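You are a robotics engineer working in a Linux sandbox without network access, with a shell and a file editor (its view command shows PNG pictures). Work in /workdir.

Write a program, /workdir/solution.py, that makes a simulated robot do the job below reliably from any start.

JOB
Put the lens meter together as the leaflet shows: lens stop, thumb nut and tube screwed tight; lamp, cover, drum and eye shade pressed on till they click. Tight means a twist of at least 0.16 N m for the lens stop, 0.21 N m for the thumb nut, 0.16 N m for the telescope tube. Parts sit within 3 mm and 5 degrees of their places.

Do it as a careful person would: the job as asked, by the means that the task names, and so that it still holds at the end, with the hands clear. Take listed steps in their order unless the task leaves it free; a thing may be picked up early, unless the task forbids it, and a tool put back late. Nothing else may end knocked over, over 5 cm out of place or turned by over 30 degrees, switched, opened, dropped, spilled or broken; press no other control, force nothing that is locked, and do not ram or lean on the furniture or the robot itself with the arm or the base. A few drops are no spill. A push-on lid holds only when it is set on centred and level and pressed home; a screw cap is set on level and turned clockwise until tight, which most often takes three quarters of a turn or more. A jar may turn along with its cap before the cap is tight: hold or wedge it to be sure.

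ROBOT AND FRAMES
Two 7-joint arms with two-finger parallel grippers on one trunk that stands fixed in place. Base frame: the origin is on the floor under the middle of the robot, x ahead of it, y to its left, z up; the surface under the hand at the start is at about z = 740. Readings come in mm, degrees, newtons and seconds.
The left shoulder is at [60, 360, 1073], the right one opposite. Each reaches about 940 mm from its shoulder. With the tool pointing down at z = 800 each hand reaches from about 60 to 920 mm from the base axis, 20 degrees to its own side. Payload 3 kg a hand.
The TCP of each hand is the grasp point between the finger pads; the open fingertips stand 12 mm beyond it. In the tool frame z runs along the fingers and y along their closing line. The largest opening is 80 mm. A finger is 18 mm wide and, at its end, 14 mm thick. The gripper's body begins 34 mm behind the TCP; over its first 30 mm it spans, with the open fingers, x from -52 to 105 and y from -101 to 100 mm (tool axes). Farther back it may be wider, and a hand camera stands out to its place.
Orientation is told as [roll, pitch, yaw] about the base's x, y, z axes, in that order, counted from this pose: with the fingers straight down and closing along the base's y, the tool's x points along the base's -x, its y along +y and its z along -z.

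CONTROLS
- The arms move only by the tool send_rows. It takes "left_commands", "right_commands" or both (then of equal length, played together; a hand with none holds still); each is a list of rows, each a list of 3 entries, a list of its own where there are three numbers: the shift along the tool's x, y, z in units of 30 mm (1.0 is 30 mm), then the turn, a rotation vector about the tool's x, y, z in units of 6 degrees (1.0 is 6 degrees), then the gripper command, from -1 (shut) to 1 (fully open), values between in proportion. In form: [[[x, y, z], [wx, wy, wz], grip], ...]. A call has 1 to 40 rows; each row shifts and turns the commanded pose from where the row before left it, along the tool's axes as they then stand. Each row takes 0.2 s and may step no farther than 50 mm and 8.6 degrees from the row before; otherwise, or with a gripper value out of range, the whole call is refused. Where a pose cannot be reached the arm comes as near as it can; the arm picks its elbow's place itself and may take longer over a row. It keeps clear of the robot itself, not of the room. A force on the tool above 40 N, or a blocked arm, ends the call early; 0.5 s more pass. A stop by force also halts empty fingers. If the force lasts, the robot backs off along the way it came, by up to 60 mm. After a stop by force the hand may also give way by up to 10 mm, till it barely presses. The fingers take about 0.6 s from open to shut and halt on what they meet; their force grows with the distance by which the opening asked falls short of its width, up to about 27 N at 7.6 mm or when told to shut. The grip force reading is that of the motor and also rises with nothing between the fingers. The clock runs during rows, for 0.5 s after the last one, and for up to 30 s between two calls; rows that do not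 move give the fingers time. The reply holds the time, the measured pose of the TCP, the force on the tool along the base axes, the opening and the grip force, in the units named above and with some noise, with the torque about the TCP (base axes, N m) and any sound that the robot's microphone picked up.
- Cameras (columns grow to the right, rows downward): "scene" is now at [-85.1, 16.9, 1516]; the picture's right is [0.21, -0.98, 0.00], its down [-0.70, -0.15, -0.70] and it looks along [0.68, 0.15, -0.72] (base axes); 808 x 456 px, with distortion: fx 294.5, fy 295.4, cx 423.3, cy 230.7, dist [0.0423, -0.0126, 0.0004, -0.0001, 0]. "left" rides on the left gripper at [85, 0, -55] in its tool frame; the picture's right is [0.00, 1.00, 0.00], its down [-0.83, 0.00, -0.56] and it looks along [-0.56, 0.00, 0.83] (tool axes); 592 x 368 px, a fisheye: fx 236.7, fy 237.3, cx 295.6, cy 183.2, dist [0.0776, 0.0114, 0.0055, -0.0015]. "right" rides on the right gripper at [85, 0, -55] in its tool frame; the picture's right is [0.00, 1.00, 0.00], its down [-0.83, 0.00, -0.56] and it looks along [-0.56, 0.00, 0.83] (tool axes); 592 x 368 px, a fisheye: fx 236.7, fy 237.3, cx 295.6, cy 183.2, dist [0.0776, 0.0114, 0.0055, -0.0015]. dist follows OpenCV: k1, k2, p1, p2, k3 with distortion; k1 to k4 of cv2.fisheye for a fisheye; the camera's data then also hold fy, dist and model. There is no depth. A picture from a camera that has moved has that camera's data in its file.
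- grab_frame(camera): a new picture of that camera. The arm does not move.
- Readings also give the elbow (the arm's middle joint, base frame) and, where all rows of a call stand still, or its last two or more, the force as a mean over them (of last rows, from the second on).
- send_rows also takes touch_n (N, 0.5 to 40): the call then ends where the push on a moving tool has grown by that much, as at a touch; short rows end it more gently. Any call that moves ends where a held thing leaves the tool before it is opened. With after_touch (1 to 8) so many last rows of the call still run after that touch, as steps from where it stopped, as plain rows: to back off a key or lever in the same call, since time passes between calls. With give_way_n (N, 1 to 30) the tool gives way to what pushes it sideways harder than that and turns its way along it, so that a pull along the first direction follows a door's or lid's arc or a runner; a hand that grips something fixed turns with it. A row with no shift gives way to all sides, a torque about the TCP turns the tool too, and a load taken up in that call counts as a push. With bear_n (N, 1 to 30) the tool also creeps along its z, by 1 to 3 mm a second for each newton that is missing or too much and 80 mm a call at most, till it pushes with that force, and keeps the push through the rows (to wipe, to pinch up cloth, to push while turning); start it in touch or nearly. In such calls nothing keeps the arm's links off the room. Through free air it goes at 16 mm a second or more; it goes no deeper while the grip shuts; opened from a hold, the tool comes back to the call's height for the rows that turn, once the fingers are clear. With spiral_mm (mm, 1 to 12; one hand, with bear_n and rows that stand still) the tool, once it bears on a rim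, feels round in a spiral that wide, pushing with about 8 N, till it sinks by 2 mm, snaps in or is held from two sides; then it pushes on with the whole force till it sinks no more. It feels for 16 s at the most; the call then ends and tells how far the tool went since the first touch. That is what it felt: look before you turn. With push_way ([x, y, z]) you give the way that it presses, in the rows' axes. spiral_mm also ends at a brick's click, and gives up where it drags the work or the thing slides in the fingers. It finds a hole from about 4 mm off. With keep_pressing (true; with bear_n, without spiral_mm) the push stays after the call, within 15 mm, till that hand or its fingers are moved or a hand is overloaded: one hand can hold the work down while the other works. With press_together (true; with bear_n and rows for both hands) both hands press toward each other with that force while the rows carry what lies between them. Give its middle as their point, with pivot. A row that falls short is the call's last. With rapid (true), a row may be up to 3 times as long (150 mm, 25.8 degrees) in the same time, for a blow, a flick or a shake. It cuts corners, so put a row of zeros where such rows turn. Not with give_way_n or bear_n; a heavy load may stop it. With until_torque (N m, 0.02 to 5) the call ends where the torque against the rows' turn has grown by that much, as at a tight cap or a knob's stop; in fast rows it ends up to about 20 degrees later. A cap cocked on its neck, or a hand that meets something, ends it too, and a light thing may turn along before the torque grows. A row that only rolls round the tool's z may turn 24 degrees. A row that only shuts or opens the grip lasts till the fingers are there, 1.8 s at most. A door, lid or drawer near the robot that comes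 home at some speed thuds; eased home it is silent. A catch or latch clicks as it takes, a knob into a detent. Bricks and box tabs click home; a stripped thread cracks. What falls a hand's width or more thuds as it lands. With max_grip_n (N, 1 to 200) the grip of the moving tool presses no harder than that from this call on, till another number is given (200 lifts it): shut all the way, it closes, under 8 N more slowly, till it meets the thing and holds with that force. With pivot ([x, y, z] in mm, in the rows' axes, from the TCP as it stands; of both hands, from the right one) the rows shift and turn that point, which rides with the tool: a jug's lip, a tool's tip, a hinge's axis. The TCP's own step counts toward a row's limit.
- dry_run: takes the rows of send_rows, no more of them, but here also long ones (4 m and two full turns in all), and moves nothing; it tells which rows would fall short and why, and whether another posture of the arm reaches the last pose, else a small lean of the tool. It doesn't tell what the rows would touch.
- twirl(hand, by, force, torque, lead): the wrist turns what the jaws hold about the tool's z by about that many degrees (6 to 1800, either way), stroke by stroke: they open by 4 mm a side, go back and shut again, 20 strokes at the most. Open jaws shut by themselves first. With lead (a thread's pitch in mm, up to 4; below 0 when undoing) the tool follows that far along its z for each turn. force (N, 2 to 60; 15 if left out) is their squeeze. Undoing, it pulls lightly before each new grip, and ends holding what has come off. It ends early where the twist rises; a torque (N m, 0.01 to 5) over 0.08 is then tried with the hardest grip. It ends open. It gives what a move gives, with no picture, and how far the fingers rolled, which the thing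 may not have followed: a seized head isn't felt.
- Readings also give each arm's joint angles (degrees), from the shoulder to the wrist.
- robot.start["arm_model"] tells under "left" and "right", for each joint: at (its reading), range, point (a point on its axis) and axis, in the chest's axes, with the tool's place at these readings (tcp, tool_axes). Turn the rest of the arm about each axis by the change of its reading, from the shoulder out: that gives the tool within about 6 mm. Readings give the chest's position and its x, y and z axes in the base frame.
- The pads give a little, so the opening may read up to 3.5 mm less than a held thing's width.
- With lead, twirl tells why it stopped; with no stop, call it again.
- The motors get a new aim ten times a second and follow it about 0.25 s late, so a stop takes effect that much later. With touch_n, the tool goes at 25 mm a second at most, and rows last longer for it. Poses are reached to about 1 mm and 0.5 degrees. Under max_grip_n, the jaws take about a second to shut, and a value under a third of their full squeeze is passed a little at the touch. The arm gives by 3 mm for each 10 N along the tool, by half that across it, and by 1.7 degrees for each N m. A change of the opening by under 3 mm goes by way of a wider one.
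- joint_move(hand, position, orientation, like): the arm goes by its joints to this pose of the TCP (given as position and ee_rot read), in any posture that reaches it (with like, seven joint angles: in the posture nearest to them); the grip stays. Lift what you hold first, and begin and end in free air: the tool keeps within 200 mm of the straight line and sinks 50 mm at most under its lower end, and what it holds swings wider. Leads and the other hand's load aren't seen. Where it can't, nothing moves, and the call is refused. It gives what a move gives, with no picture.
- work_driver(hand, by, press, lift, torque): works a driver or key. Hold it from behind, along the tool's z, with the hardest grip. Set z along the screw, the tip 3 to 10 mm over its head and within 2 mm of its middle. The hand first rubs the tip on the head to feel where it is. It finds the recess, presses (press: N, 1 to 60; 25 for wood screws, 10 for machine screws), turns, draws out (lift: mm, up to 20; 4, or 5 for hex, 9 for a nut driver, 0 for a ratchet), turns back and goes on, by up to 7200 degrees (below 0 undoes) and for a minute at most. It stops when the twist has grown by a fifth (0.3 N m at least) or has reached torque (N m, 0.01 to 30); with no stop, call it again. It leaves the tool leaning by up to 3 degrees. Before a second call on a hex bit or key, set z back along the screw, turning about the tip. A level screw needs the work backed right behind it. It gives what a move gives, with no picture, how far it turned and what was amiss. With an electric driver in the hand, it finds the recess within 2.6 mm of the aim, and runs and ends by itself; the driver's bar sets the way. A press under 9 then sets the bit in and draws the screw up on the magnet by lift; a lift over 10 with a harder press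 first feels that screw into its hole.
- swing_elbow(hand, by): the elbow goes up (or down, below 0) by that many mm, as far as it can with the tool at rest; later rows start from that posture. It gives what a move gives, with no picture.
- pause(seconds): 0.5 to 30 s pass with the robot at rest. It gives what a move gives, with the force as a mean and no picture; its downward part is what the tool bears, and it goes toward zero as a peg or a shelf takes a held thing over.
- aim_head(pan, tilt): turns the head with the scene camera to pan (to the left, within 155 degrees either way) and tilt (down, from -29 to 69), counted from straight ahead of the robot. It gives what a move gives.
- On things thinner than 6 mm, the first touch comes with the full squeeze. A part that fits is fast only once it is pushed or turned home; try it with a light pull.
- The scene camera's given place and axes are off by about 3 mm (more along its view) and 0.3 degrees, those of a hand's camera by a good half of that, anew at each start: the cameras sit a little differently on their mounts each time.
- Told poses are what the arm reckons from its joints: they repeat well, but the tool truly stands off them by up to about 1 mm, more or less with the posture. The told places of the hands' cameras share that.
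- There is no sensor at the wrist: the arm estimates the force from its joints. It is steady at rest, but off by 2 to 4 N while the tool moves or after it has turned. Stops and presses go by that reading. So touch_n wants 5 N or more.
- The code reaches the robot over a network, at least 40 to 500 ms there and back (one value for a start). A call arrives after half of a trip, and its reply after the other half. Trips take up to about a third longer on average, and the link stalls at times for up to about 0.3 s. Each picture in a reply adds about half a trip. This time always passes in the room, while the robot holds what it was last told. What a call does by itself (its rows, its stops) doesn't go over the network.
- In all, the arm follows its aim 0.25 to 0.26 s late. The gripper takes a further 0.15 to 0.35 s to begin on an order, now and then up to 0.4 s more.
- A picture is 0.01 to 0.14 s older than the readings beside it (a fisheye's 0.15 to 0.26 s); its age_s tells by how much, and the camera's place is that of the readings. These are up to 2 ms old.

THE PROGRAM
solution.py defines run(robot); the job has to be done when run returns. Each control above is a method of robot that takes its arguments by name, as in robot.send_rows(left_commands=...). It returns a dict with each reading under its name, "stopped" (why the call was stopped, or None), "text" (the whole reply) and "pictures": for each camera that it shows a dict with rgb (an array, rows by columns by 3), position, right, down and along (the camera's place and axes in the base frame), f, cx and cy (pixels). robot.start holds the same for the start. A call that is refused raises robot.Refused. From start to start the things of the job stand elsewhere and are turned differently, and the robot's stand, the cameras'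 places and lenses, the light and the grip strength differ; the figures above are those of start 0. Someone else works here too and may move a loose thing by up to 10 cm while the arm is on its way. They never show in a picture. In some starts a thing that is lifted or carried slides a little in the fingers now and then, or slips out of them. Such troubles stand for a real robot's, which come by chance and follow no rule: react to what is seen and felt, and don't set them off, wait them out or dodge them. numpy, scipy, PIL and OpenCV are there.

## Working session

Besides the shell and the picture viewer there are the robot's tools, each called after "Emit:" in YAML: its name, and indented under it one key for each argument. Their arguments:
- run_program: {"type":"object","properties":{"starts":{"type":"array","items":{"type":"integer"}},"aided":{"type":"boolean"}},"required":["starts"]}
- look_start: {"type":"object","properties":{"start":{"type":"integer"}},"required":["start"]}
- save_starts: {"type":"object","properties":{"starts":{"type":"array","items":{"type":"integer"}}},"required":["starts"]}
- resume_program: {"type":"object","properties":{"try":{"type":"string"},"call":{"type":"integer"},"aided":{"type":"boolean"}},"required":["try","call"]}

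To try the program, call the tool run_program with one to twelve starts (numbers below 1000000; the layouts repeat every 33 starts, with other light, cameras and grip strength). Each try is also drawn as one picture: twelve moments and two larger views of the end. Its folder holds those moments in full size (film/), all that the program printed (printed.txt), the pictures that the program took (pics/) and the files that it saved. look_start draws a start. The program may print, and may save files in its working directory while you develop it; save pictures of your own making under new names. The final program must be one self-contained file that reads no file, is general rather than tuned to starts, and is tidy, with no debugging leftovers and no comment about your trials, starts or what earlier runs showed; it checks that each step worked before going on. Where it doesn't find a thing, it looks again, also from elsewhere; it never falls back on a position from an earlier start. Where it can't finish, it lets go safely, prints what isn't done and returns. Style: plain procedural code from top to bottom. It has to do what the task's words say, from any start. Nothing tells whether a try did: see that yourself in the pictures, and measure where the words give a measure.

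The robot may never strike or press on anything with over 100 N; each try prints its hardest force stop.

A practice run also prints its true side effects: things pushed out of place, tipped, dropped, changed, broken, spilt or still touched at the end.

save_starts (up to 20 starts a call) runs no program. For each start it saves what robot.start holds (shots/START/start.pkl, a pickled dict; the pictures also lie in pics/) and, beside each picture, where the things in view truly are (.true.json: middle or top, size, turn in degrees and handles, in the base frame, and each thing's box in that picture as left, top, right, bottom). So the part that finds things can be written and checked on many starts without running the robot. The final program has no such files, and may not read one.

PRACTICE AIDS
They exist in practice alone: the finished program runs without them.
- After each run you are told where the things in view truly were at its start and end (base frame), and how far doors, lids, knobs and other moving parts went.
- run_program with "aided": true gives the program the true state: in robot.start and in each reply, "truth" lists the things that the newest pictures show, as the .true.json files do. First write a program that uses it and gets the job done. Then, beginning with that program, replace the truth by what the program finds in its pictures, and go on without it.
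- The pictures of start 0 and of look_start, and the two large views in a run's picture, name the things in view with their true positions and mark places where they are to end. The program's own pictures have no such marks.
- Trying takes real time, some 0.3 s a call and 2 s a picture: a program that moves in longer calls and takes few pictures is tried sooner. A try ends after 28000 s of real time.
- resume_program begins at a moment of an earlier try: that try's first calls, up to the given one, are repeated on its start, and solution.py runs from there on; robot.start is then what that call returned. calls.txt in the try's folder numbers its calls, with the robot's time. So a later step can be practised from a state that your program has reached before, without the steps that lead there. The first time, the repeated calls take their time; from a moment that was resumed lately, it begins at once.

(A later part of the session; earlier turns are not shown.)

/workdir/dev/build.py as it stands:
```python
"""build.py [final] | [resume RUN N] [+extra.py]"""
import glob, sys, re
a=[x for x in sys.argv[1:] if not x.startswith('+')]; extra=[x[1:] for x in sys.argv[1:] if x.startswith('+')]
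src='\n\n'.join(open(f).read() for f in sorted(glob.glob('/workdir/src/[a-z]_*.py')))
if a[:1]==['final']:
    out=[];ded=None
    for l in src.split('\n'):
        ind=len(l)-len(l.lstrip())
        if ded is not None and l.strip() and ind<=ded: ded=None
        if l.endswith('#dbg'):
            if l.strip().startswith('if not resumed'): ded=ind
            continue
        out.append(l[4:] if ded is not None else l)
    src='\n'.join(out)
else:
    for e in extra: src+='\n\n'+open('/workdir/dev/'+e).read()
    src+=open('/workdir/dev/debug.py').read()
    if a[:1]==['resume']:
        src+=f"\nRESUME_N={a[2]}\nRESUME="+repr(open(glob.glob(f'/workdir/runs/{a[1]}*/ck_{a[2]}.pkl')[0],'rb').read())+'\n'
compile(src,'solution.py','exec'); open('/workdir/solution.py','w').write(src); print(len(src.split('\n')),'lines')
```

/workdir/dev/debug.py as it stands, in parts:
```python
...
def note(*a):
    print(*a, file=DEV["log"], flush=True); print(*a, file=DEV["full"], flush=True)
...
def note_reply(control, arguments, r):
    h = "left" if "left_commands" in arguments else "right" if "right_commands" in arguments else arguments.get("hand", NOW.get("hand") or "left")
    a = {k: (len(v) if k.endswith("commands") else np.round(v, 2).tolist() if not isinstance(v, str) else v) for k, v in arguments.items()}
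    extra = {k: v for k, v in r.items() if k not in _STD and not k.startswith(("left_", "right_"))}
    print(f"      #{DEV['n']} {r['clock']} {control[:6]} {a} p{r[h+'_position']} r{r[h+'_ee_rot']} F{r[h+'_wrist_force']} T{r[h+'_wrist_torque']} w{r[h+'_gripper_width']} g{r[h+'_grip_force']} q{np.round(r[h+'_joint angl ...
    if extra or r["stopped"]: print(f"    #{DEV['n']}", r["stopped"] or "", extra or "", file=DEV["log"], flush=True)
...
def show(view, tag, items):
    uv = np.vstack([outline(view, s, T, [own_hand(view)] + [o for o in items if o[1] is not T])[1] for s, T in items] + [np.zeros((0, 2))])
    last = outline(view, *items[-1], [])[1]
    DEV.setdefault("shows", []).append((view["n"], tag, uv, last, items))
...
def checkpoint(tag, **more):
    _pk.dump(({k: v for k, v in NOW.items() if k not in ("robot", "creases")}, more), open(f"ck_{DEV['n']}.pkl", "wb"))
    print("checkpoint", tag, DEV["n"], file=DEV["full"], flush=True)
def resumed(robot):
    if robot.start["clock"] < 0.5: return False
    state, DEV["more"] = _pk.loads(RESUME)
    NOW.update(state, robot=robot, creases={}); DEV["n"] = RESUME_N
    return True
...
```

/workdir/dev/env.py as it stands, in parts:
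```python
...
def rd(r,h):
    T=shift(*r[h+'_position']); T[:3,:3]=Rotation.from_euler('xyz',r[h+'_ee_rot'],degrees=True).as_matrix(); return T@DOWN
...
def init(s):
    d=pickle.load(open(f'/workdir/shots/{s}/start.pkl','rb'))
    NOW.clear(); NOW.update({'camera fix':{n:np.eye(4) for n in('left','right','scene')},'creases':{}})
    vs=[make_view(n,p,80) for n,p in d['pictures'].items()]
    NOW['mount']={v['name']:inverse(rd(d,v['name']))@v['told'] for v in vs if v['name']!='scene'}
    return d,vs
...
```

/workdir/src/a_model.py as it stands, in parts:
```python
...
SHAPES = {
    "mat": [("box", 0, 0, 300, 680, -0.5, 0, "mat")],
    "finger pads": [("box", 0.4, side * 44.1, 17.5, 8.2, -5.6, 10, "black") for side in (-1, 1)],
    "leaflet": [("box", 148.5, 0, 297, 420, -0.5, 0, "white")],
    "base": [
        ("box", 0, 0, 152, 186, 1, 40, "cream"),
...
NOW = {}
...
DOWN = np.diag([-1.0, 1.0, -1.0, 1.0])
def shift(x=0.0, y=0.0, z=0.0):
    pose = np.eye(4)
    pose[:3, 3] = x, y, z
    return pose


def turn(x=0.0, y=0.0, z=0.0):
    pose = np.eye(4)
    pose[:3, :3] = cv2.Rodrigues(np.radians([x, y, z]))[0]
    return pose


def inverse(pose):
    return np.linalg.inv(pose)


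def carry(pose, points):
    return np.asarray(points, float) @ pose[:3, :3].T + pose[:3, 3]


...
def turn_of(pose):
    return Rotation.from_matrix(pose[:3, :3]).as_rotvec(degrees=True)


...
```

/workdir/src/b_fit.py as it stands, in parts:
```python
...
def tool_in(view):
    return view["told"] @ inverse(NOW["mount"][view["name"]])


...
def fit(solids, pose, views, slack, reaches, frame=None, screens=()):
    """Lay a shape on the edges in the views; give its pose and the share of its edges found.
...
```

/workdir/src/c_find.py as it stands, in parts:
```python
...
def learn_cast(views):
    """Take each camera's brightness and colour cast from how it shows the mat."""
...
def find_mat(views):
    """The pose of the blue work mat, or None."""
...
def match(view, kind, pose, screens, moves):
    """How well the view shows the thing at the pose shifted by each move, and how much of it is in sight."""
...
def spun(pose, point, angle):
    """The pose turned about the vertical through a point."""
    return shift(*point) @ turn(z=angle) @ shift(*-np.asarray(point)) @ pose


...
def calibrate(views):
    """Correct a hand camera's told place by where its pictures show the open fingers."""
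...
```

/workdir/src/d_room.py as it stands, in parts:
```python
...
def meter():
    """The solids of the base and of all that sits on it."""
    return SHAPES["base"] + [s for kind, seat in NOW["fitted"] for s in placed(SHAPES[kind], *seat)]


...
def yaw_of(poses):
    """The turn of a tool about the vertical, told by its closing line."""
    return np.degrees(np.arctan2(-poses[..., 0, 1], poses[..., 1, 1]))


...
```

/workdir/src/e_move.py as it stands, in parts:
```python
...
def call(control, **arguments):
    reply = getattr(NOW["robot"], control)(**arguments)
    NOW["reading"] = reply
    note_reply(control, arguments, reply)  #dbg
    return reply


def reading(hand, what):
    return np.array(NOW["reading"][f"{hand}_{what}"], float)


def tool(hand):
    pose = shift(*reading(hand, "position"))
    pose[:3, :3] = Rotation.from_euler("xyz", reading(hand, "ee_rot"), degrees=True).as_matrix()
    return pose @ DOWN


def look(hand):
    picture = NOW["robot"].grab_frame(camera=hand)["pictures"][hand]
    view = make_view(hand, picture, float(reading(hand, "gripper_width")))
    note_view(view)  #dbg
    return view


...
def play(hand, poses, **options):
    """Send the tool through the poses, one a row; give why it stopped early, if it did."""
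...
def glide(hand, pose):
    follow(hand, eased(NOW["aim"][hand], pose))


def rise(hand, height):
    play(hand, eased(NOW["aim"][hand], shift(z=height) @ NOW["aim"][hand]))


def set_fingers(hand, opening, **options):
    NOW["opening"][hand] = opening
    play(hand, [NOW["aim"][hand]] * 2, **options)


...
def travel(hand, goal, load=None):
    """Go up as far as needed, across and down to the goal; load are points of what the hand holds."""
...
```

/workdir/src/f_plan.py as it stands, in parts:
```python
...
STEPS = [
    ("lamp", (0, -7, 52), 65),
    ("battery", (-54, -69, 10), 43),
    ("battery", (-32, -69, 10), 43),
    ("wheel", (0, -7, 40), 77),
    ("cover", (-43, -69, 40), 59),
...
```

View /workdir/tmp/a.png

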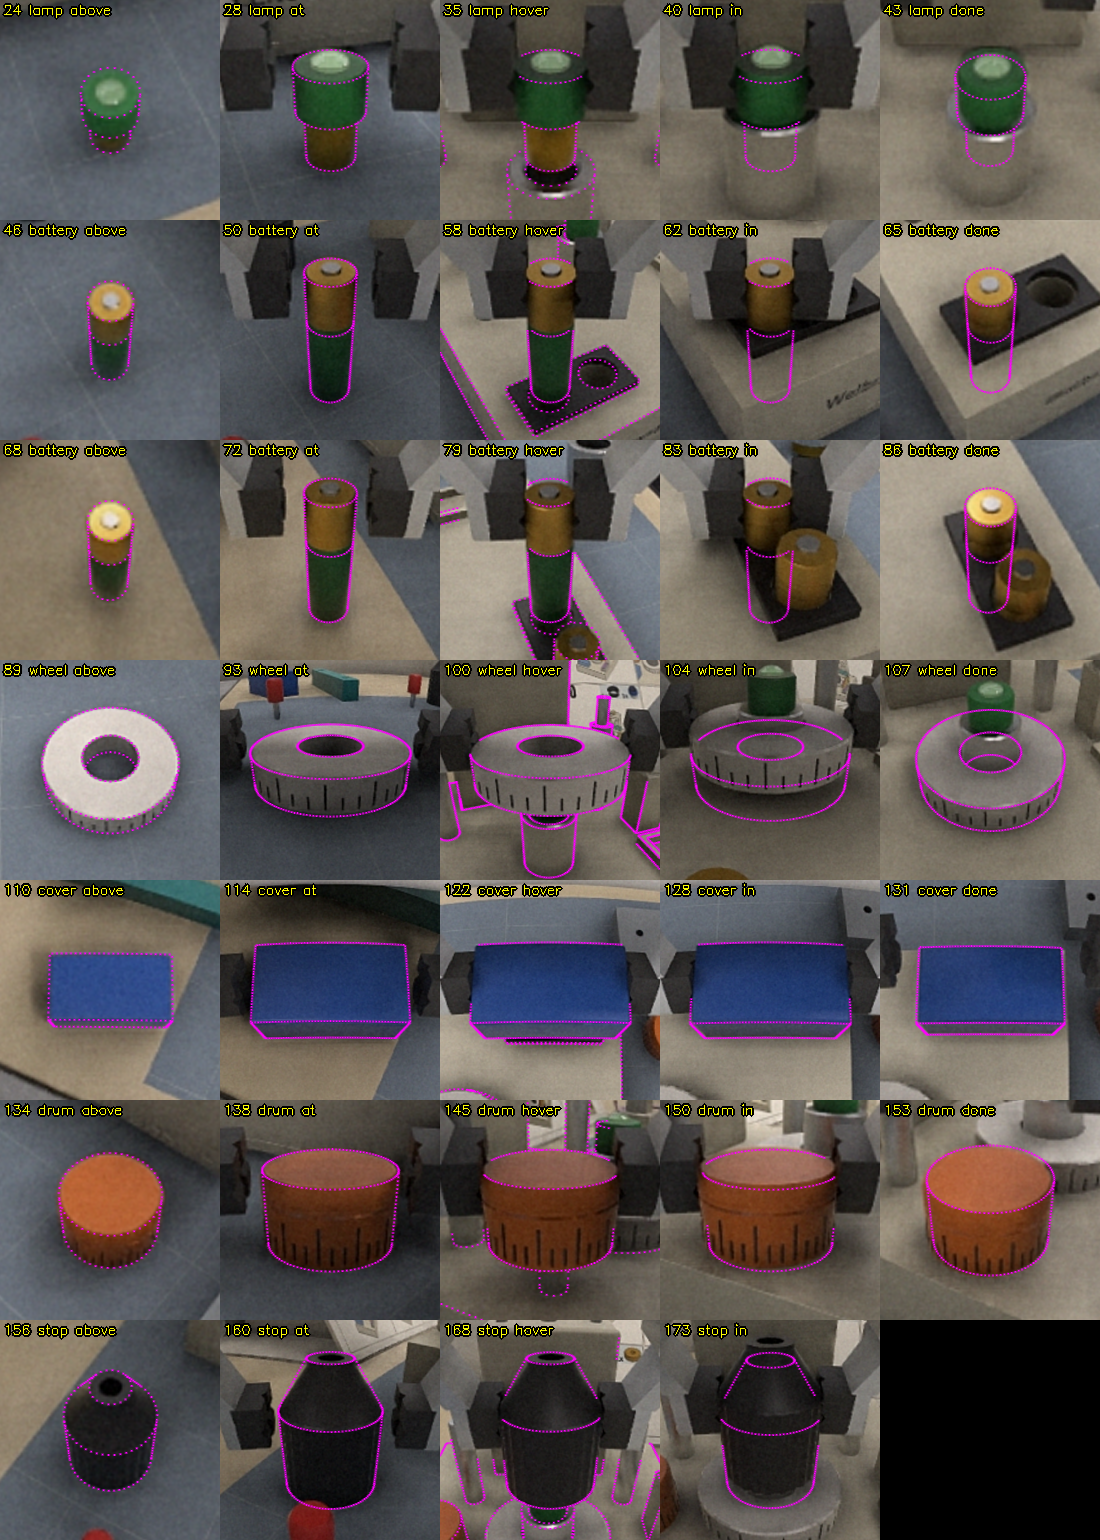

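```bash
cd /workdir && sed -i 's/if k not in _STD and not k.startswith(("left_", "right_"))}/if k not in _STD and not k.startswith(("left_", "right_", "stopped")) and "joints allow" not in k}/' dev/debug.py && f(){ grep -E "^      #($1) " runs/009_start7/full.txt | sed -E "s/\"left joints allow[^]]*\]//; s/'stopped in row[^:]*: '[^']*'//; s/stopped in row ([0-9]*) [^{]*/STOP\1 /; s/left_commands/n/"; }; f "29|3[4-9]|4[12]|8[0-5]|12[3-9]|130|14[6-9]|15[12]|17[0-2]"; grep -m3 "^dry" runs/009_start7/log.txt; tail -3 runs/009_start7/calls.txt; ls -l --time-style=full-iso runs/009_start7/ck*
```

```text
      #29 60.6 send_r {'n': 2} p[458.0, 53.5, 768.1] r[0.2, -7.9, -20.0] F[1.3, -0.3, 4.1] T[0.03, 0.15, 0.25] w14.8 g33.7 q[31, 28, 3, 138, -26, 8, 39]  {}
      #34 66.9 send_r {'n': 4} p[597.1, 63.0, 837.2] r[0.1, -7.8, -0.8] F[0.5, -1.6, 1.2] T[0.11, 0.1, 0.28] w14.8 g33.6 q[23, 29, 6, 118, -14, 27, 40]  {}
      #36 68.3 send_r {'n': 2} p[596.4, 62.1, 834.8] r[0.0, -8.3, -0.8] F[1.2, -0.3, 1.3] T[0.07, 0.09, 0.07] w14.8 g33.7 q[23, 29, 6, 118, -15, 26, 40]  {}
      #37 69.4 send_r {'n': 2} p[598.2, 63.1, 834.8] r[0.1, -7.8, -0.8] F[0.9, -0.7, 1.2] T[0.06, 0.04, 0.13] w14.8 g34.3 q[23, 29, 6, 118, -15, 27, 40]  {}
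      #38 72.1 send_r {'n': 9, 'touch_n': 7} p[598.0, 62.8, 820.1] r[0.2, -7.8, -0.8] F[1.7, -0.1, -0.2] T[0.15, 0.02, 0.08] w14.8 g33.8 q[24, 31, 5, 117, -15, 25, 40] STOP9 {, 'heard': 'snap', 'stopped in row 9 (left hand)': "the force on the tool changed by as much as was asked; the commanded pose now lies on the row's line, as far along as the tool got"}
      #39 74.7 send_r {'n': 10, 'bear_n': 25, 'push_way': [0.14, -0.0, 0.99]} p[598.1, 62.8, 819.6] r[-0.1, -8.2, -0.8] F[-5.5, 5.2, 24.2] T[0.09, 0.07, 0.09] w14.8 g34.0 q[24, 31, 5, 118, -15, 25, 40]  {}
      #41 77.0 send_r {'n': 2} p[598.9, 62.5, 819.7] r[0.0, -8.2, -0.8] F[-1.0, -1.2, 0.3] T[0.03, -0.04, 0.07] w21.8 g0.0 q[24, 31, 5, 118, -15, 25, 40]  {, 'heard': 'pop'}
      #42 78.6 send_r {'n': 4} p[597.5, 63.7, 847.2] r[0.1, -7.7, -0.8] F[0.6, 0.0, -0.4] T[-0.03, 0.23, -0.05] w21.8 g0.0 q[23, 28, 6, 118, -14, 28, 39]  {}
      #80 126.0 send_r {'n': 2} p[535.8, 92.3, 832.9] r[0.1, -0.3, -110.6] F[-0.8, 1.0, 0.0] T[-0.25, -0.18, 0.05] w13.0 g34.1 q[-1, 26, 29, 127, -23, 32, -65]  {}
      #81 127.1 send_r {'n': 2} p[535.7, 92.2, 831.3] r[0.0, 0.2, -111.1] F[-2.0, 0.7, 1.3] T[-0.16, -0.17, 0.11] w13.0 g34.4 q[-1, 26, 29, 127, -24, 32, -65]  {}
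      #82 131.9 send_r {'n': 19, 'touch_n': 7} p[534.6, 92.3, 796.6] r[-0.1, 0.2, -111.1] F[-2.7, 1.2, 1.5] T[-0.18, 0.14, 0.06] w13.0 g34.8 q[2, 31, 25, 126, -28, 29, -62] STOP19 {, 'stopped in row 19 (left hand)': "the force on the tool changed by as much as was asked; the commanded pose now lies on the row's line, as far along as the tool got"}
      #84 133.7 send_r {'n': 2} p[535.6, 92.3, 796.6] r[-0.1, 0.2, -111.1] F[-0.3, 0.4, 0.6] T[-0.21, 0.02, 0.15] w20.0 g0.0 q[2, 31, 25, 126, -28, 29, -62]  {}
      #85 135.2 send_r {'n': 4} p[535.4, 92.7, 835.7] r[-0.1, 0.2, -111.1] F[0.3, 0.6, 0.2] T[0.02, 0.11, 0.0] w20.0 g0.0 q[-1, 26, 29, 127, -24, 32, -65]  {}
      #123 192.3 send_r {'n': 2} p[530.8, 103.9, 821.2] r[0.1, 32.3, 179.3] F[-1.5, 3.6, 0.9] T[-0.59, -0.03, 0.12] w52.5 g33.9 q[15, 23, 9, 131, -106, 16, -55]  {}
      #124 193.4 send_r {'n': 2} p[530.8, 104.0, 821.3] r[0.1, 32.3, 179.3] F[-1.3, 3.6, 0.9] T[-0.6, -0.02, 0.1] w52.5 g33.7 q[15, 23, 9, 131, -106, 16, -55]  {}
      #125 196.6 send_r {'n': 12, 'touch_n': 7} p[531.1, 104.4, 804.0] r[-0.4, 32.1, 179.1] F[-1.5, 0.8, 3.0] T[0.03, -0.13, 0.02] w52.5 g33.7 q[15, 26, 10, 129, -109, 17, -53] STOP12 {, 'stopped in row 12 (left hand)': "the force on the tool changed by as much as was asked; the commanded pose now lies on the row's line, as far along as the tool got"}
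      #126 202.2 send_r {'n': 5, 'bear_n': 10, 'spiral_mm': 3, 'push_way': [-0.53, 0.01, 0.85]} p[531.5, 106.7, 800.0] r[-0.2, 32.3, 179.0] F[-0.1, -0.1, -0.3] T[0.06, -0.07, -0.03] w52.5 g33.9 q[15, 27, 10, 129, -111, 17, -51] STOP5 {, 'the left tool went since the first touch': [0.4, 2.7, -3.6], 'heard': 'snap', }
      #127 204.9 send_r {'n': 10, 'bear_n': 25, 'push_way': [-0.53, 0.01, 0.85]} p[531.5, 106.7, 800.0] r[-0.2, 32.6, 179.0] F[-4.3, 3.2, 26.3] T[0.17, -0.05, -0.05] w52.5 g34.0 q[15, 27, 10, 129, -112, 17, -50]  {}
      #129 207.2 send_r {'n': 2} p[531.5, 106.8, 799.9] r[-0.2, 32.6, 179.0] F[-0.7, 0.2, -0.8] T[0.01, -0.2, -0.1] w58.6 g0.1 q[15, 27, 10, 129, -112, 17, -50]  {, 'heard': 'pop'}
      #130 208.7 send_r {'n': 4} p[531.3, 106.6, 829.5] r[-0.3, 32.2, 178.9] F[-0.8, -0.7, -0.1] T[0.09, -0.12, -0.13] w58.6 g0.2 q[15, 22, 9, 132, -104, 15, -58]  {}
      #146 230.7 send_r {'n': 2} p[594.2, 114.0, 814.8] r[0.0, -16.2, -60.8] F[0.2, -1.6, -0.5] T[0.24, -0.06, -0.27] w32.5 g34.5 q[2, 30, 21, 127, 2, 12, -44]  {}
      #147 231.8 send_r {'n': 2} p[594.2, 113.5, 812.7] r[0.0, -16.1, -60.8] F[0.1, -1.0, 1.8] T[0.41, -0.05, -0.25] w32.5 g33.9 q[2, 31, 20, 127, 2, 12, -43]  {}
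      #148 234.1 send_r {'n': 8, 'touch_n': 7} p[594.1, 115.1, 800.9] r[0.0, -16.0, -60.7] F[-2.0, 4.6, -1.2] T[-0.12, 0.07, 0.11] w32.5 g34.2 q[3, 32, 20, 127, 1, 11, -43] STOP8 {, 'heard': 'snap', 'stopped in row 8 (left hand)': "the force on the tool changed by as much as was asked; the commanded pose now lies on the row's line, as far along as the tool got"}
      #149 236.8 send_r {'n': 10, 'bear_n': 25, 'push_way': [0.28, -0.0, 0.96]} p[594.1, 115.0, 800.8] r[0.4, -16.4, -60.6] F[-10.1, 8.8, 23.3] T[-0.01, 0.29, 0.13] w32.5 g34.1 q[3, 32, 20, 127, 1, 10, -43]  {}
      #151 239.2 send_r {'n': 2} p[594.2, 115.0, 800.8] r[0.4, -16.4, -60.7] F[-0.6, 0.8, 0.3] T[-0.11, 0.02, 0.07] w38.6 g0.2 q[3, 32, 20, 127, 1, 10, -43]  {}
      #152 240.7 send_r {'n': 4} p[594.6, 113.4, 830.4] r[0.4, -16.3, -60.7] F[-0.6, 1.3, -0.1] T[-0.16, -0.04, 0.1] w38.6 g0.0 q[2, 28, 22, 128, 2, 13, -43]  {}
      #170 262.5 send_r {'n': 2} p[597.3, 62.5, 847.1] r[0.3, -8.3, -0.8] F[1.6, -1.3, -1.4] T[0.33, 0.03, 0.03] w31.3 g34.2 q[27, 28, 2, 118, -11, 27, 38]  {}
      #171 266.2 send_r {'n': 15, 'touch_n': 7} p[598.0, 62.8, 826.9] r[0.2, -8.4, -0.7] F[3.4, -0.3, -0.5] T[-0.02, 0.01, 0.09] w31.0 g34.2 q[27, 30, 2, 118, -12, 25, 38] STOP15 {, 'stopped in row 15 (left hand)': "the force on the tool changed by as much as was asked; the commanded pose now lies on the row's line, as far along as the tool got"}
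      #172 283.5 send_r {'n': 5, 'bear_n': 10, 'spiral_mm': 3, 'push_way': [0.15, -0.0, 0.99]} p[598.0, 62.8, 826.8] r[0.1, -8.1, -3.1] F[6.3, -7.5, 6.8] T[-0.05, 0.1, -0.07] w31.0 g34.6 q[26, 30, 2, 118, -11, 25, 36]  {, 'the left tool went since the first touch': [0.0, 0.0, -0.1]}
dry {}
dry {}
dry {}
171 266.2 s send_rows
172 283.5 s send_rows
173 283.7 s grab_frame
-rw-r--r-- 1 agent agent 10700 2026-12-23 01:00:41.113332940 +0000 runs/009_start7/ck_107.pkl
-rw-r--r-- 1 agent agent 10556 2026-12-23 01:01:51.873850875 +0000 runs/009_start7/ck_131.pkl
-rw-r--r-- 1 agent agent 10404 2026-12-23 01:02:45.486810127 +0000 runs/009_start7/ck_153.pkl
-rw-r--r-- 1 agent agent 10542 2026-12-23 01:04:13.661342971 +0000 runs/009_start7/ck_173.pkl
-rw-r--r-- 1 agent agent 11483 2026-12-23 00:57:49.785063662 +0000 runs/009_start7/ck_19.pkl
-rw-r--r-- 1 agent agent 11165 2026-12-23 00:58:41.034305077 +0000 runs/009_start7/ck_43.pkl
-rw-r--r-- 1 agent agent 11005 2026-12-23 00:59:20.738192121 +0000 runs/009_start7/ck_65.pkl
-rw-r--r-- 1 agent agent 10854 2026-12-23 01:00:02.707388709 +0000 runs/009_start7/ck_86.pkl
```

```bash
cd /workdir && cat > dev/x2.py <<'E'
def st(tag, hand):
    call("pause", seconds=1.0)
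    note(tag, "yaw %.1f" % yaw_of(tool(hand)), tool(hand)[:3, 3], "F", reading(hand, "wrist_force"), "T", reading(hand, "wrist_torque"), "w", reading(hand, "gripper_width"))
def run(robot):
    resumed(robot)
    hand = "left"
    axis = carry(NOW["base"], (0, -7, 0))
    def stroke(a, **o):
        start = NOW["aim"][hand]; n = int(abs(a) / 5) + 1
        return play(hand, [spun(start, axis, a * (i + 1) / n) for i in range(n)], **o)
    st("begin", hand)
    down = (tool(hand)[:3, :3].T @ [0, 0, -1]).tolist()
    for i in range(14):
        s = stroke(-32 - yaw_of(tool(hand)), bear_n=4, push_way=down, until_torque=0.2)
        st(f"stroke {i} {bool(s)}", hand)
        set_fingers(hand, 39)
        st("  open", hand)
        if s and i > 1: break
        p = spun(NOW["aim"][hand], axis, 30 - yaw_of(tool(hand))); p[:2, 3] = axis[:2]
        glide(hand, p)
        set_fingers(hand, 0)
        st("  shut", hand)
    rise(hand, 40)
    NOW["fitted"].append(("stop", (0, -7, 53)))
    view = look(hand); show(view, "stop", [(SHAPES["stop"], NOW["base"] @ shift(0, -7, 53))])
    checkpoint("screwed")
    for kind, seat, yaw, pitch, w in (("cover", (-43, -69, 40), -90, -32, 53), ("drum", (-54, -11, 46), 30, 16, 33)):
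        goal = NOW["base"] @ shift(*seat) @ shift(z=22) @ turn(z=yaw) @ turn(y=-pitch) @ DOWN
        if kind == "drum": break
        NOW["opening"][hand] = w + 8
        travel(hand, goal)
        set_fingers(hand, 0, max_grip_n=10)
        st("held", hand)
        for i in range(4):
            NOW["aim"][hand] = tool(hand)
            rise(hand, 1.0); st("pull", hand)
        set_fingers(hand, w + 8, max_grip_n=200)
        view = look(hand); show(view, kind, [(SHAPES[kind], NOW["base"] @ shift(*seat))])
        rise(hand, 40)
E
python dev/build.py resume 009_start7 173 +x2.py
```

```text
1332 lines
```

Emit:
resume_program:
  try: "009_start7"
  call: 173
  aided: true

```text
start 7: the program ran to its end; ended at 296 s after 6 calls; force stops 0; side effects: lm stop is still touched; picture: runs/010_start7/film.png
truly, at the start (base frame, mm): meter base middle [603.0, 62.0, 823.0], turned -91.0 degrees; battery middle [759.0, 166.0, 764.0], turned -75.0 degrees; battery middle [612.0, 212.0, 764.0], turned -171.0 degrees; axis wheel middle [563.0, 328.0, 746.0], turned -103.0 degrees; marker pad middle [655.0, -66.0, 747.0], turned -64.0 degrees; lens table middle [759.0, 292.0, 749.0], turned 6.0 degrees; marker arm middle [476.0, -298.0, 750.0], turned 76.0 degrees; marker pin middle [681.0, 241.0, 753.0], turned 13.0 degrees; marker pin middle [589.0, 253.0, 753.0], turned 47.0 degrees; marker pin middle [653.0, 346.0, 753.0], turned -140.0 degrees; telescope bridge middle [536.0, -159.0, 753.0], turned -70.0 degrees; eyepiece middle [431.0, -177.0, 756.0], turned -91.0 degrees; battery cover middle [763.0, 349.0, 751.0], turned 24.0 degrees; target lamp middle [456.0, 54.0, 752.0], turned 149.0 degrees; lens stop middle [700.0, 200.0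, 762.0], turned 18.0 degrees; power drum middle [533.0, 181.0, 750.0], turned -119.0 degrees
truly, at the end (base frame, mm): meter base middle [603.0, 63.0, 823.0], turned -91.0 degrees; axis wheel middle [596.0, 63.0, 786.0], turned -114.0 degrees; marker pad middle [655.0, -66.0, 747.0], turned -64.0 degrees; lens table middle [759.0, 292.0, 749.0], turned 6.0 degrees; marker arm middle [476.0, -298.0, 750.0], turned 76.0 degrees; marker pin middle [681.0, 241.0, 753.0], turned 13.0 degrees; marker pin middle [589.0, 253.0, 753.0], turned 47.0 degrees; marker pin middle [653.0, 346.0, 753.0], turned -140.0 degrees; telescope bridge middle [536.0, -159.0, 753.0], turned -70.0 degrees; eyepiece middle [431.0, -177.0, 756.0], turned -91.0 degrees; battery cover middle [534.0, 106.0, 791.0], turned -91.0 degrees; lens stop middle [596.0, 63.0, 821.0], turned 102.0 degrees; power drum middle [593.0, 117.0, 790.0], turned -130.0 degrees; thumb nut middle [565.0, -308.0, 747.0], turned 88.0 degrees; telescope tube middle [456.0, -30.0, 762.0], turned 45.0 degrees; eye shade middle [618.0, -290.0, 747.0], turned -77.0 degrees
CRASH
```

```bash
cd /workdir; d=$(ls -dt runs/*|head -1); echo $d; cut -c1-200 $d/log.txt
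```

```text
runs/010_start7
begin yaw -3.1 [597.7  62.9 826.8] F [  9.5 -11.5   2. ] T [ 0.32 -0.02 -0.09] w 31.0
stroke 0 False yaw -31.9 [597.4  62.1 826.5] F [  5.4 -10.1   3.9] T [-0.39 -0.34 -0.05] w 31.0
  open yaw -31.8 [597.4  62.1 826.5] F [-1.5  1.1  0.5] T [-0.14 -0.29  0.05] w 38.9
Traceback (most recent call last):
  File "solution.py", line 1325, in run
    try: _run(_Count(robot))
         ~~~~^^^^^^^^^^^^^^^
  File "solution.py", line 1259, in run
    glide(hand, p)
    ~~~~~^^^^^^^^^
  File "solution.py", line 907, in glide
    follow(hand, eased(NOW["aim"][hand], pose))
    ~~~~~~^^^^^^^^^^^^^^^^^^^^^^^^^^^^^^^^^^^^^
  File "solution.py", line 903, in follow
    raise Setback(f"the {hand} hand did not get where it was sent")
<run_path>.Setback: the left hand did not get where it was sent

END real 26 cpu 1 clock 296.2 calls 179 pics 0
```

```bash
cd /workdir && grep "#" runs/010_start7/full.txt | cut -c1-400; cat runs/010_start7/calls.txt | tail -8
```

```text
      #174 285.5 pause {'seconds': 1.0} p[597.7, 62.9, 826.8] r[0.0, -8.2, -3.1] F[9.5, -11.5, 2.0] T[0.32, -0.02, -0.09] w31.0 g34.1 q[26, 30, 2, 118, -11, 25, 36]  
      #175 287.4 send_r {'left_commands': 6, 'bear_n': 4, 'push_way': [0.14, 0.0, 0.99], 'until_torque': 0.2} p[597.4, 62.1, 826.5] r[-0.1, -8.5, -31.9] F[7.5, -13.3, 3.4] T[-0.06, -0.22, -0.03] w31.0 g34.1 q[16, 31, 12, 119, -14, 23, 6]  
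      #176 289.1 pause {'seconds': 1.0} p[597.4, 62.1, 826.5] r[-0.2, -8.7, -31.9] F[5.4, -10.1, 3.9] T[-0.39, -0.34, -0.05] w31.0 g33.7 q[16, 31, 12, 119, -14, 23, 6]  
      #177 291.0 send_r {'left_commands': 2} p[597.4, 62.1, 826.4] r[-0.2, -8.7, -31.8] F[-1.7, 2.2, 0.0] T[-0.26, -0.32, 0.04] w38.9 g0.1 q[16, 31, 12, 119, -14, 23, 6]  
      #178 292.7 pause {'seconds': 1.0} p[597.4, 62.1, 826.5] r[-0.2, -8.7, -31.8] F[-1.5, 1.1, 0.5] T[-0.14, -0.29, 0.05] w38.9 g0.1 q[16, 31, 12, 119, -14, 23, 6]  
      #179 296.2 send_r {'left_commands': 14} p[594.9, 67.5, 823.4] r[-0.1, -7.8, 29.8] F[1.9, -3.5, -0.7] T[0.04, 0.05, -0.2] w39.7 g1.9 q[36, 31, -7, 117, -7, 29, 66]  
172 283.5 s send_rows
173 283.7 s grab_frame
174 285.5 s pause
175 287.4 s send_rows
176 289.1 s pause
177 291.0 s send_rows
178 292.7 s pause
179 296.2 s send_rows
```

```bash
cd /workdir && cat >> dev/env.py <<'E'
def load(run):
    V,S,N=pickle.load(open(glob.glob(f'/workdir/runs/{run}/views.pkl')[0],'rb')); NOW.clear(); NOW.update(N,creases={})
    return {v['n']:dict(v,rgb=np.float32(v['rgb'])) for v in V},S
E
cat > dev/t9.py <<'E'
from env import *
V,S=load('009_start7'); F=NOW['fitted']
ns=sorted(V)
for i,(kind,seat,entry) in enumerate(STEPS[:7]):
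    sh={t.split()[1]:(n,it) for n,t,_,_,it in S[5*i:5*i+5]}; NOW['fitted']=F[:i]
    n_at=sh['at'][0]; P=sh['at'][1][0][1]; print(kind)
    for n in ns[ns.index(n_at)-2:ns.index(n_at)+1]:
        T,f=fit(SHAPES[kind],P,[V[n]],[9,9,9,0,0,1],(3,2,1.5,1.5,1.5)); T2,f2=fit(SHAPES[kind],shift(z=740-P[2,3])@P,[V[n]],[9,9,0,0,0,1],(3,2,1.5,1.5,1.5))
        A=inverse(tool_in(V[ns[ns.index(n_at)+1]]))
        print('  table',n,'free',(A@T)[:3,3],round(f,2),'z',T[2,3].round(2),' plane',(A@T2)[:3,3],round(f2,2))
    H=inverse(tool_in(V[sh['hover'][0]]))@sh['hover'][1][1][1]
    for n in [m for m in ns if n_at<m<=sh['in'][0]]:
        at=tool_in(V[n]); scr=[(meter(),sh['hover'][1][0][1])] if n==sh['in'][0] else []
        T,f=fit(SHAPES[kind],at@H,[V[n]],[9,9,9,0,0.0,0.5],(4,3,2,1.5,1.5,1.5),frame=at,screens=scr)
        T3,f3=fit(SHAPES[kind],T,[V[n]],[9,9,9,2,2,0.5],(2,1.5,1.5,1.5),frame=at,screens=scr)
        o=''
        if n>=sh['hover'][0]-2:
            B,fb=fit(meter(),sh['hover'][1][0][1],[V[n]],[3,3,3,1,1,2],(3,2,1.5,1.5,1.5),screens=[(SHAPES[kind],T)])
            o=f'  seat {carry(B,seat)} {turn_of(B@turn(z=91))} {fb:.2f}'+(f' in tool {carry(inverse(at)@B,seat)}' if scr else '')
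        print('  hand ',n,'free',(inverse(at)@T)[:3,3],round(f,2),'rot',turn_of(inverse(at)@T3@inverse(H))[:2],round(f3,2),o)
E
cd dev; python t9.py; grep -E "#(11[1-9]) " ../runs/009_start7/full.txt | cut -c1-170
```

```text
lamp
  table 24 free [ 3.74  0.29 29.63] 0.87 z 738.55  plane [ 4.3   0.33 28.09] 0.84
  table 26 free [ 4.63  0.09 27.43] 0.81 z 740.61  plane [ 4.07  0.09 28.12] 0.81
  table 28 free [ 4.14  0.37 27.68] 0.8 z 740.43  plane [ 3.48  0.36 28.2 ] 0.76
  hand  30 free [ 4.23 -0.03 27.53] 0.71 rot [-0.6   0.94] 0.78 
  hand  33 free [ 3.83 -0.05 27.88] 0.75 rot [0.01 1.03] 0.9   seat [596.68  62.99 791.95] [ 0.19 -0.15  0.18] 0.85
  hand  35 free [ 3.73 -0.21 28.07] 0.71 rot [0.7  0.91] 0.77   seat [596.61  62.81 792.17] [ 0.24 -0.06  0.17] 0.80
  hand  40 free [ 9.93 -0.05 23.73] 0.43 rot [-0.44  0.96] 0.4   seat [596.37  62.71 792.33] [ 0.19 -0.14  0.19] 0.80 in tool [ 5.55  0.07 27.21]
battery
  table 46 free [ 0.11  0.79 52.57] 0.86 z 735.22  plane [ 2.38  0.77 47.79] 0.87
  table 48 free [ 0.12  0.52 49.16] 0.78 z 738.63  plane [ 1.77  0.54 47.79] 0.79
  table 50 free [ 1.89  0.45 47.53] 0.74 z 740.27  plane [ 1.5   0.45 47.79] 0.73
  hand  53 free [ 0.1   0.1  48.72] 0.64 rot [-0.4   0.25] 0.7 
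  hand  56 free [ 1.21  0.14 47.95] 0.77 rot [-0.45  1.35] 0.84   seat [536.28 117.   748.98] [-0.   -0.59  0.15] 0.87
  hand  58 free [ 1.57  0.08 47.64] 0.68 rot [-0.32  1.24] 0.74   seat [536.59 116.92 749.47] [ 0.02 -0.73  0.14] 0.84
  hand  62 free [-1.34 -0.17 49.58] 0.95 rot [-0.2 -0.2] 0.95   seat [536.81 116.67 749.94] [ 0.31 -1.08  0.19] 0.83 in tool [ 1.71 -0.31 46.55]
battery
  table 68 free [-0.51 -1.27 53.88] 0.85 z 733.83  plane [ 2.56 -1.19 47.72] 0.79
  table 70 free [ 1.93 -1.13 48.09] 0.84 z 739.63  plane [ 2.32 -1.13 47.72] 0.81
  table 72 free [ 2.16 -1.03 47.51] 0.85 z 740.2  plane [ 1.96 -1.02 47.72] 0.85
  hand  74 free [-0.13 -0.58 48.91] 0.74 rot [0.48 1.73] 0.83 
  hand  77 free [ 0.49 -0.56 48.51] 0.75 rot [0.66 1.56] 0.82   seat [535.52  92.95 749.56] [-0.02 -0.17  0.21] 0.76
  hand  79 free [-2.73 -0.4  50.53] 0.8 rot [0.49 0.11] 0.74   seat [535.47  92.71 749.29] [-0.12 -0.04  0.17] 0.75
  hand  83 free [-3.42 -0.22 51.  ] 0.92 rot [-0.14  0.15] 0.89   seat [535.24  92.4  749.39] [-0.23  0.14  0.1 ] 0.72 in tool [ 2.31 -0.69 46.66]
wheel
  table 89 free [ 4.55  0.22 17.56] 0.85 z 738.89  plane [ 4.96  0.26 16.29] 0.86
  table 91 free [ 4.05 -0.31 16.93] 0.72 z 739.62  plane [ 4.87 -0.22 16.31] 0.66
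  table 93 free [ 3.3  -0.41 16.96] 0.94 z 739.8  plane [ 3.67 -0.45 16.65] 0.91
  hand  95 free [ 3.84 -0.33 16.73] 0.9 rot [-0.11 -0.08] 0.89 
  hand  98 free [ 3.8  -0.27 16.81] 0.82 rot [-0.15 -0.37] 0.82   seat [596.95  62.62 780.46] [ 0.12 -0.29  0.12] 0.79
  hand  100 free [ 4.05 -0.34 16.65] 0.77 rot [-0.18 -0.24] 0.74   seat [596.91  62.7  780.44] [ 0.09 -0.27  0.09] 0.78
  hand  104 free [ 4.07 -0.19 16.56] 0.77 rot [0.08 0.05] 0.75   seat [597.07  62.31 780.21] [ 0.09 -0.2   0.02] 0.74 in tool [ 7.43  0.02 24.76]
cover
  table 110 free [-10.18  -0.93  20.65] 0.91 z 736.86  plane [-7.99 -0.94 18.32] 0.96
  table 112 free [-9.71 -1.09 19.75] 0.88 z 737.87  plane [-8.22 -1.09 18.17] 0.64
  table 114 free [-9.54 -1.17 19.82] 0.9 z 737.9  plane [-8.13 -1.46 18.23] 0.6
  hand  117 free [-9.42 -0.14 19.76] 0.94 rot [-0.22  1.  ] 0.97 
  hand  120 free [-9.07 -0.2  19.65] 0.9 rot [-0.16 -0.27] 0.94   seat [533.58 104.37 779.53] [0.23 0.09 0.14] 0.75
  hand  122 free [-9.12 -0.16 19.67] 0.92 rot [-0.16 -0.3 ] 0.93   seat [533.57 103.58 779.85] [0.16 0.06 0.1 ] 0.80
  hand  128 free [-9.27 -0.09 19.74] 0.9 rot [-0.17 -0.51] 0.94   seat [533.49 104.01 779.59] [ 0.1  -0.03  0.05] 0.80 in tool [-7.83 -0.12 18.68]
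drum
  table 134 free [ 7.51 -0.79 21.07] 0.93 z 738.61  plane [ 7.99 -0.8  19.49] 0.93
  table 136 free [ 6.84 -0.74 20.16] 0.82 z 739.67  plane [ 7.25 -0.82 19.7 ] 0.78
  table 138 free [ 6.37 -0.59 20.24] 0.73 z 739.73  plane [ 6.92 -0.65 19.79] 0.73
  hand  140 free [ 6.92 -0.28 19.66] 0.86 rot [-0.03  0.53] 0.85 
  hand  143 free [ 7.33 -0.13 19.29] 0.9 rot [0.01 0.48] 0.91   seat [594.19 114.42 779.15] [-0.18 -0.51  0.41] 0.79
  hand  145 free [ 7.47 -0.07 19.15] 0.86 rot [-0.18  0.43] 0.9   seat [593.95 113.96 779.48] [-0.16 -0.31  0.38] 0.75
  hand  150 free [ 7.14 -0.19 19.24] 0.89 rot [0.07 0.78] 0.88   seat [593.87 113.98 779.56] [-0.48 -0.23  0.48] 0.78 in tool [ 6.97 -1.   20.37]
stop
  table 156 free [ 5.71  1.28 28.74] 0.76 z 738.49  plane [ 6.38  1.3  27.11] 0.76
  table 158 free [ 5.59  0.99 27.7 ] 0.82 z 739.53  plane [ 5.99  0.97 27.17] 0.81
  table 160 free [ 5.49  0.92 27.65] 0.71 z 739.6  plane [ 6.    0.88 27.17] 0.69
  hand  163 free [ 5.25  0.04 27.71] 0.72 rot [-0.39 -0.34] 0.71 
  hand  166 free [ 5.4  -0.   27.58] 0.7 rot [-0.36 -0.26] 0.71   seat [596.53  63.08 792.97] [ 0.18 -0.25  0.16] 0.80
  hand  168 free [ 5.08  0.17 27.9 ] 0.57 rot [-0.34  0.3 ] 0.57   seat [596.33  62.84 793.22] [ 0.2  -0.18  0.16] 0.79
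  hand  173 free [ 4.46 -0.04 28.09] 0.6 rot [0.15 0.09] 0.6   seat [596.5   62.86 793.16] [ 0.15 -0.22  0.12] 0.76 in tool [ 6.32 -0.14 33.21]
      #111 174.9 send_r {'left_commands': 6} p[763.6, 348.2, 784.0] r[-0.1, 32.3, -66.3] F[-2.3, 0.9, 0.0] T[-0.09, -0.16, 0.0] w62.9 g0.0 q[8, 62, 0, 65, -28, 74, -46]  
      #113 176.7 send_r {'left_commands': 4} p[763.4, 347.5, 762.1] r[0.0, 32.3, -65.8] F[-2.4, 0.4, -1.2] T[-0.21, -0.12, -0.05] w62.9 g0.0 q[8, 64, 0, 63, -28, 74, -45]
      #115 178.2 send_r {'left_commands': 2} p[765.3, 347.1, 759.8] r[-0.1, 32.3, -65.8] F[-2.0, 0.7, -0.8] T[-0.28, 0.03, -0.03] w62.9 g0.0 q[8, 65, 0, 62, -28, 74, -45]
      #116 180.2 send_r {'left_commands': 2} p[765.3, 347.0, 760.2] r[0.0, 32.3, -65.5] F[-2.7, 2.0, 0.0] T[-0.5, -0.11, -0.1] w52.5 g33.3 q[8, 65, 0, 61, -28, 74, -45]  
      #119 189.1 send_r {'left_commands': 38} p[535.5, 105.4, 846.9] r[0.1, 32.3, 179.3] F[-2.3, 3.0, 0.2] T[-0.41, -0.1, 0.05] w52.5 g34.2 q[15, 20, 9, 132, -100, 15, -6
```

```bash
cd /workdir/dev && cat > t10.py <<'E'
from env import *
import re
V,S=load('009_start7'); R={}
for l in open('/workdir/runs/009_start7/full.txt'):
    m=re.match(r'      #(\d+) \S+ \S+ \{.(\w)\w+.*? p(\[.*?\]) r(\[.*?\])',l)
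    if m: R[int(m[1])]=rd({'h_position':eval(m[3]),'h_ee_rot':eval(m[4])},'h')
for n in V:
    if n-1 in R and n>60 and n<160:
        D=inverse(R[n-1])@tool_in(V[n]); print(n,(tool_in(V[n])-R[n-1])[:3,3],turn_of(D),V[n].get('age_s'))
print({k:v for k,v in V[128].items() if k!='rgb'})
E
python t10.py
```

```text
62 [ 0.73 -0.77  0.08] [ 0.04  0.08 -0.05] 0.202
65 [ 0.54 -0.74 -0.23] [ 0.02  0.09 -0.06] 0.197
68 [ 0.44 -2.91 -0.29] [ 0.11  0.19 -0.04] 0.199
70 [ 0.44 -2.79 -0.08] [0.15 0.18 0.  ] 0.196
72 [ 0.59 -2.98  0.08] [ 0.05  0.21 -0.03] 0.173
74 [ 0.49 -2.82 -0.19] [ 0.13  0.19 -0.07] 0.2
77 [ 0.68 -2.84 -0.32] [ 0.12  0.21 -0.12] 0.189
79 [ 0.73 -2.84 -0.2 ] [ 0.11  0.2  -0.08] 0.18
83 [ 0.51 -2.65 -0.56] [ 0.11  0.17 -0.04] 0.2
86 [ 0.6  -2.94 -0.18] [ 0.13  0.18 -0.04] 0.175
89 [0.01 0.3  0.31] [0.   0.07 0.01] 0.202
91 [-0.08 -0.21  0.23] [-0.02  0.05 -0.08] 0.182
93 [ 0.21 -0.32  0.41] [-0.01  0.07  0.03] 0.199
95 [ 0.21 -0.32  0.22] [0.   0.06 0.03] 0.173
98 [ 0.34 -0.3   0.36] [0.   0.04 0.01] 0.205
100 [ 0.36 -0.17  0.39] [ 0.01  0.13 -0.01] 0.189
104 [ 0.42 -0.51 -0.04] [ 0.05  0.1  -0.03] 0.19
107 [ 0.34 -0.25  0.46] [-0.07  0.1  -0.06] 0.175
110 [ 1.5  -1.47 -0.29] [ 0.01  0.18 -0.08] 0.202
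112 [ 1.2  -1.65 -0.28] [-0.    0.16 -0.09] 0.199
114 [ 1.17 -1.4  -0.66] [ 0.08  0.14 -0.1 ] 0.193
117 [ 1.11 -1.51 -0.45] [ 0.08  0.13 -0.11] 0.198
120 [-1.57 -2.47 -0.84] [0.12 0.11 0.02] 0.192
122 [-1.29 -3.16 -0.33] [0.14 0.1  0.01] 0.2
128 [-1.51 -2.87 -0.46] [ 0.16  0.09 -0.  ] 0.18
131 [-1.38 -3.06 -0.39] [ 0.19  0.14 -0.01] 0.174
134 [ 0.64 -1.02  0.26] [-0.01  0.12  0.03] 0.193
136 [ 0.85 -0.8   0.54] [ 0.05  0.13 -0.07] 0.176
138 [ 1.05 -1.    0.14] [ 0.05  0.13 -0.07] 0.174
140 [ 1.05 -1.    0.13] [-0.02  0.13  0.02] 0.205
143 [ 1.04 -1.46  0.27] [ 0.07  0.15 -0.01] 0.205
145 [ 1.   -1.58  0.16] [0.08 0.16 0.01] 0.192
150 [ 1.02 -1.46  0.28] [0.03 0.18 0.  ] 0.181
153 [ 0.92 -1.57  0.15] [0.07 0.1  0.01] 0.173
156 [ 0.86 -1.23  0.44] [ 0.03  0.16 -0.02] 0.18
158 [ 0.76 -1.34  0.16] [ 0.02  0.15 -0.01] 0.187
{'position': array([572.8, 104.4, 891.9]), 'right': array([-0.02, -1.  , -0.  ]), 'down': array([-1.  ,  0.02,  0.03]), 'along': array([-0.03,  0.  , -1.  ]), 'f': 236.7, 'cx': 295.6, 'cy': 183.2, 'fy': 237.3, 'dist': array([ 0.08,  0.01,  0.01, -0.  ]), 'model': 'fisheye', 'age_s': 0.18, 'name': 'left', 'told': array([[ -0.02,  -1.  ,  -0.03, 572.8 ],
       [ -1.  ,   0.02,   0.  , 104.4 ],
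       [ -0.  ,   0.03,  -1.  , 891.9 ],
       [  0.  ,   0.  ,   0.  ,   1.  ]]), 'width': 52.5, 'n': 128}
```

```bash
cd /workdir/dev && cat > t10.py <<'E'
from env import *
import re
from scipy.optimize import least_squares
V,S=load('009_start7'); R={}
for l in open('/workdir/runs/009_start7/full.txt'):
    m=re.match(r'      #(\d+) \S+ \S+ \{.(\w)\w+.*? p(\[.*?\]) r(\[.*?\])',l)
    if m: R[int(m[1])]=rd({'h_position':eval(m[3]),'h_ee_rot':eval(m[4])},'h')
P=[(R[n-1],V[n]['told']) for n in V if n-1 in R and V[n]['name']=='left']
M0=NOW['mount']['left'].copy(); print(M0,(M0@NOW['camera fix']['left'])[:3,3]); M0[:3,3]=85,0,-55
def res(x):
    o=[]
    for T,C in P:
        E=T@shift(*x[:3])@M0@turn(*x[3:6]); E[:3,3]+=x[6:9]; E[:3,:3]=turn(*x[9:12])[:3,:3]@E[:3,:3]
        o+=[(E-C)[:3,3],3*turn_of(inverse(E)@C)]
    return np.concatenate(o)
r=least_squares(res,np.zeros(12)); print(r.x.reshape(4,3), r.fun.reshape(-1,6).std(0)); np.set_printoptions(precision=4); print(M0@turn(*r.x[3:6])); np.set_printoptions(precision=2)
O=[];A=[]
for s in range(33):
    d,vs=init(s); NOW['cast']={}; m=NOW['mat']=find_mat(vs)
    for v in vs:
        if v['name']!='scene':
            try: learn_cast([v])
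            except Exception: continue
            calibrate([v]); M=NOW['mount'][v['name']]; p=(M@NOW['camera fix'][v['name']])[:3,3]; O.append(np.r_[p,M[:3,3]]); A.append(M[:3,:3])
O=np.array(O); print(O.mean(0),O.std(0),np.corrcoef(O.T)[[0,1,2],[3,4,5]]); print(np.percentile(O[:,:3],[0,10,50,90,100],axis=0)); np.set_printoptions(precision=4); print(np.mean(A,0),np.std(A,0))
E
python t10.py
```

```text
[[ -0.    -0.83  -0.56  85.9 ]
 [  1.    -0.     0.    -1.65]
 [ -0.    -0.56   0.83 -54.6 ]
 [  0.     0.     0.     1.  ]] [ 85.75   0.37 -53.53]
[[ 0.06 -0.04 -0.01]
 [ 0.08 -0.05 -0.12]
 [-0.75 -1.61 -0.24]
 [ 0.1  -0.03 -0.03]] [0.14 0.18 0.2  0.07 0.08 0.09]
[[  0.0004  -0.8269  -0.5623  85.    ]
 [  1.       0.0004   0.0001   0.    ]
 [  0.0001  -0.5623   0.8269 -55.    ]
 [  0.       0.       0.       1.    ]]
[ 84.88   0.52 -55.09  85.07  -0.03 -55.19] [1.45 1.05 1.78 0.97 0.86 0.46] [-0.   -0.05  0.02]
[[ 81.17  -2.13 -60.26]
 [ 82.94  -0.8  -57.29]
 [ 84.87   0.47 -55.24]
 [ 86.68   1.69 -53.05]
 [ 87.88   3.31 -50.32]]
[[-0.0004 -0.8269 -0.5624]
 [ 1.     -0.0003 -0.0001]
 [-0.0001 -0.5624  0.8269]] [[0.001  0.0005 0.0007]
 [0.     0.001  0.0009]
 [0.0009 0.0007 0.0005]]
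```

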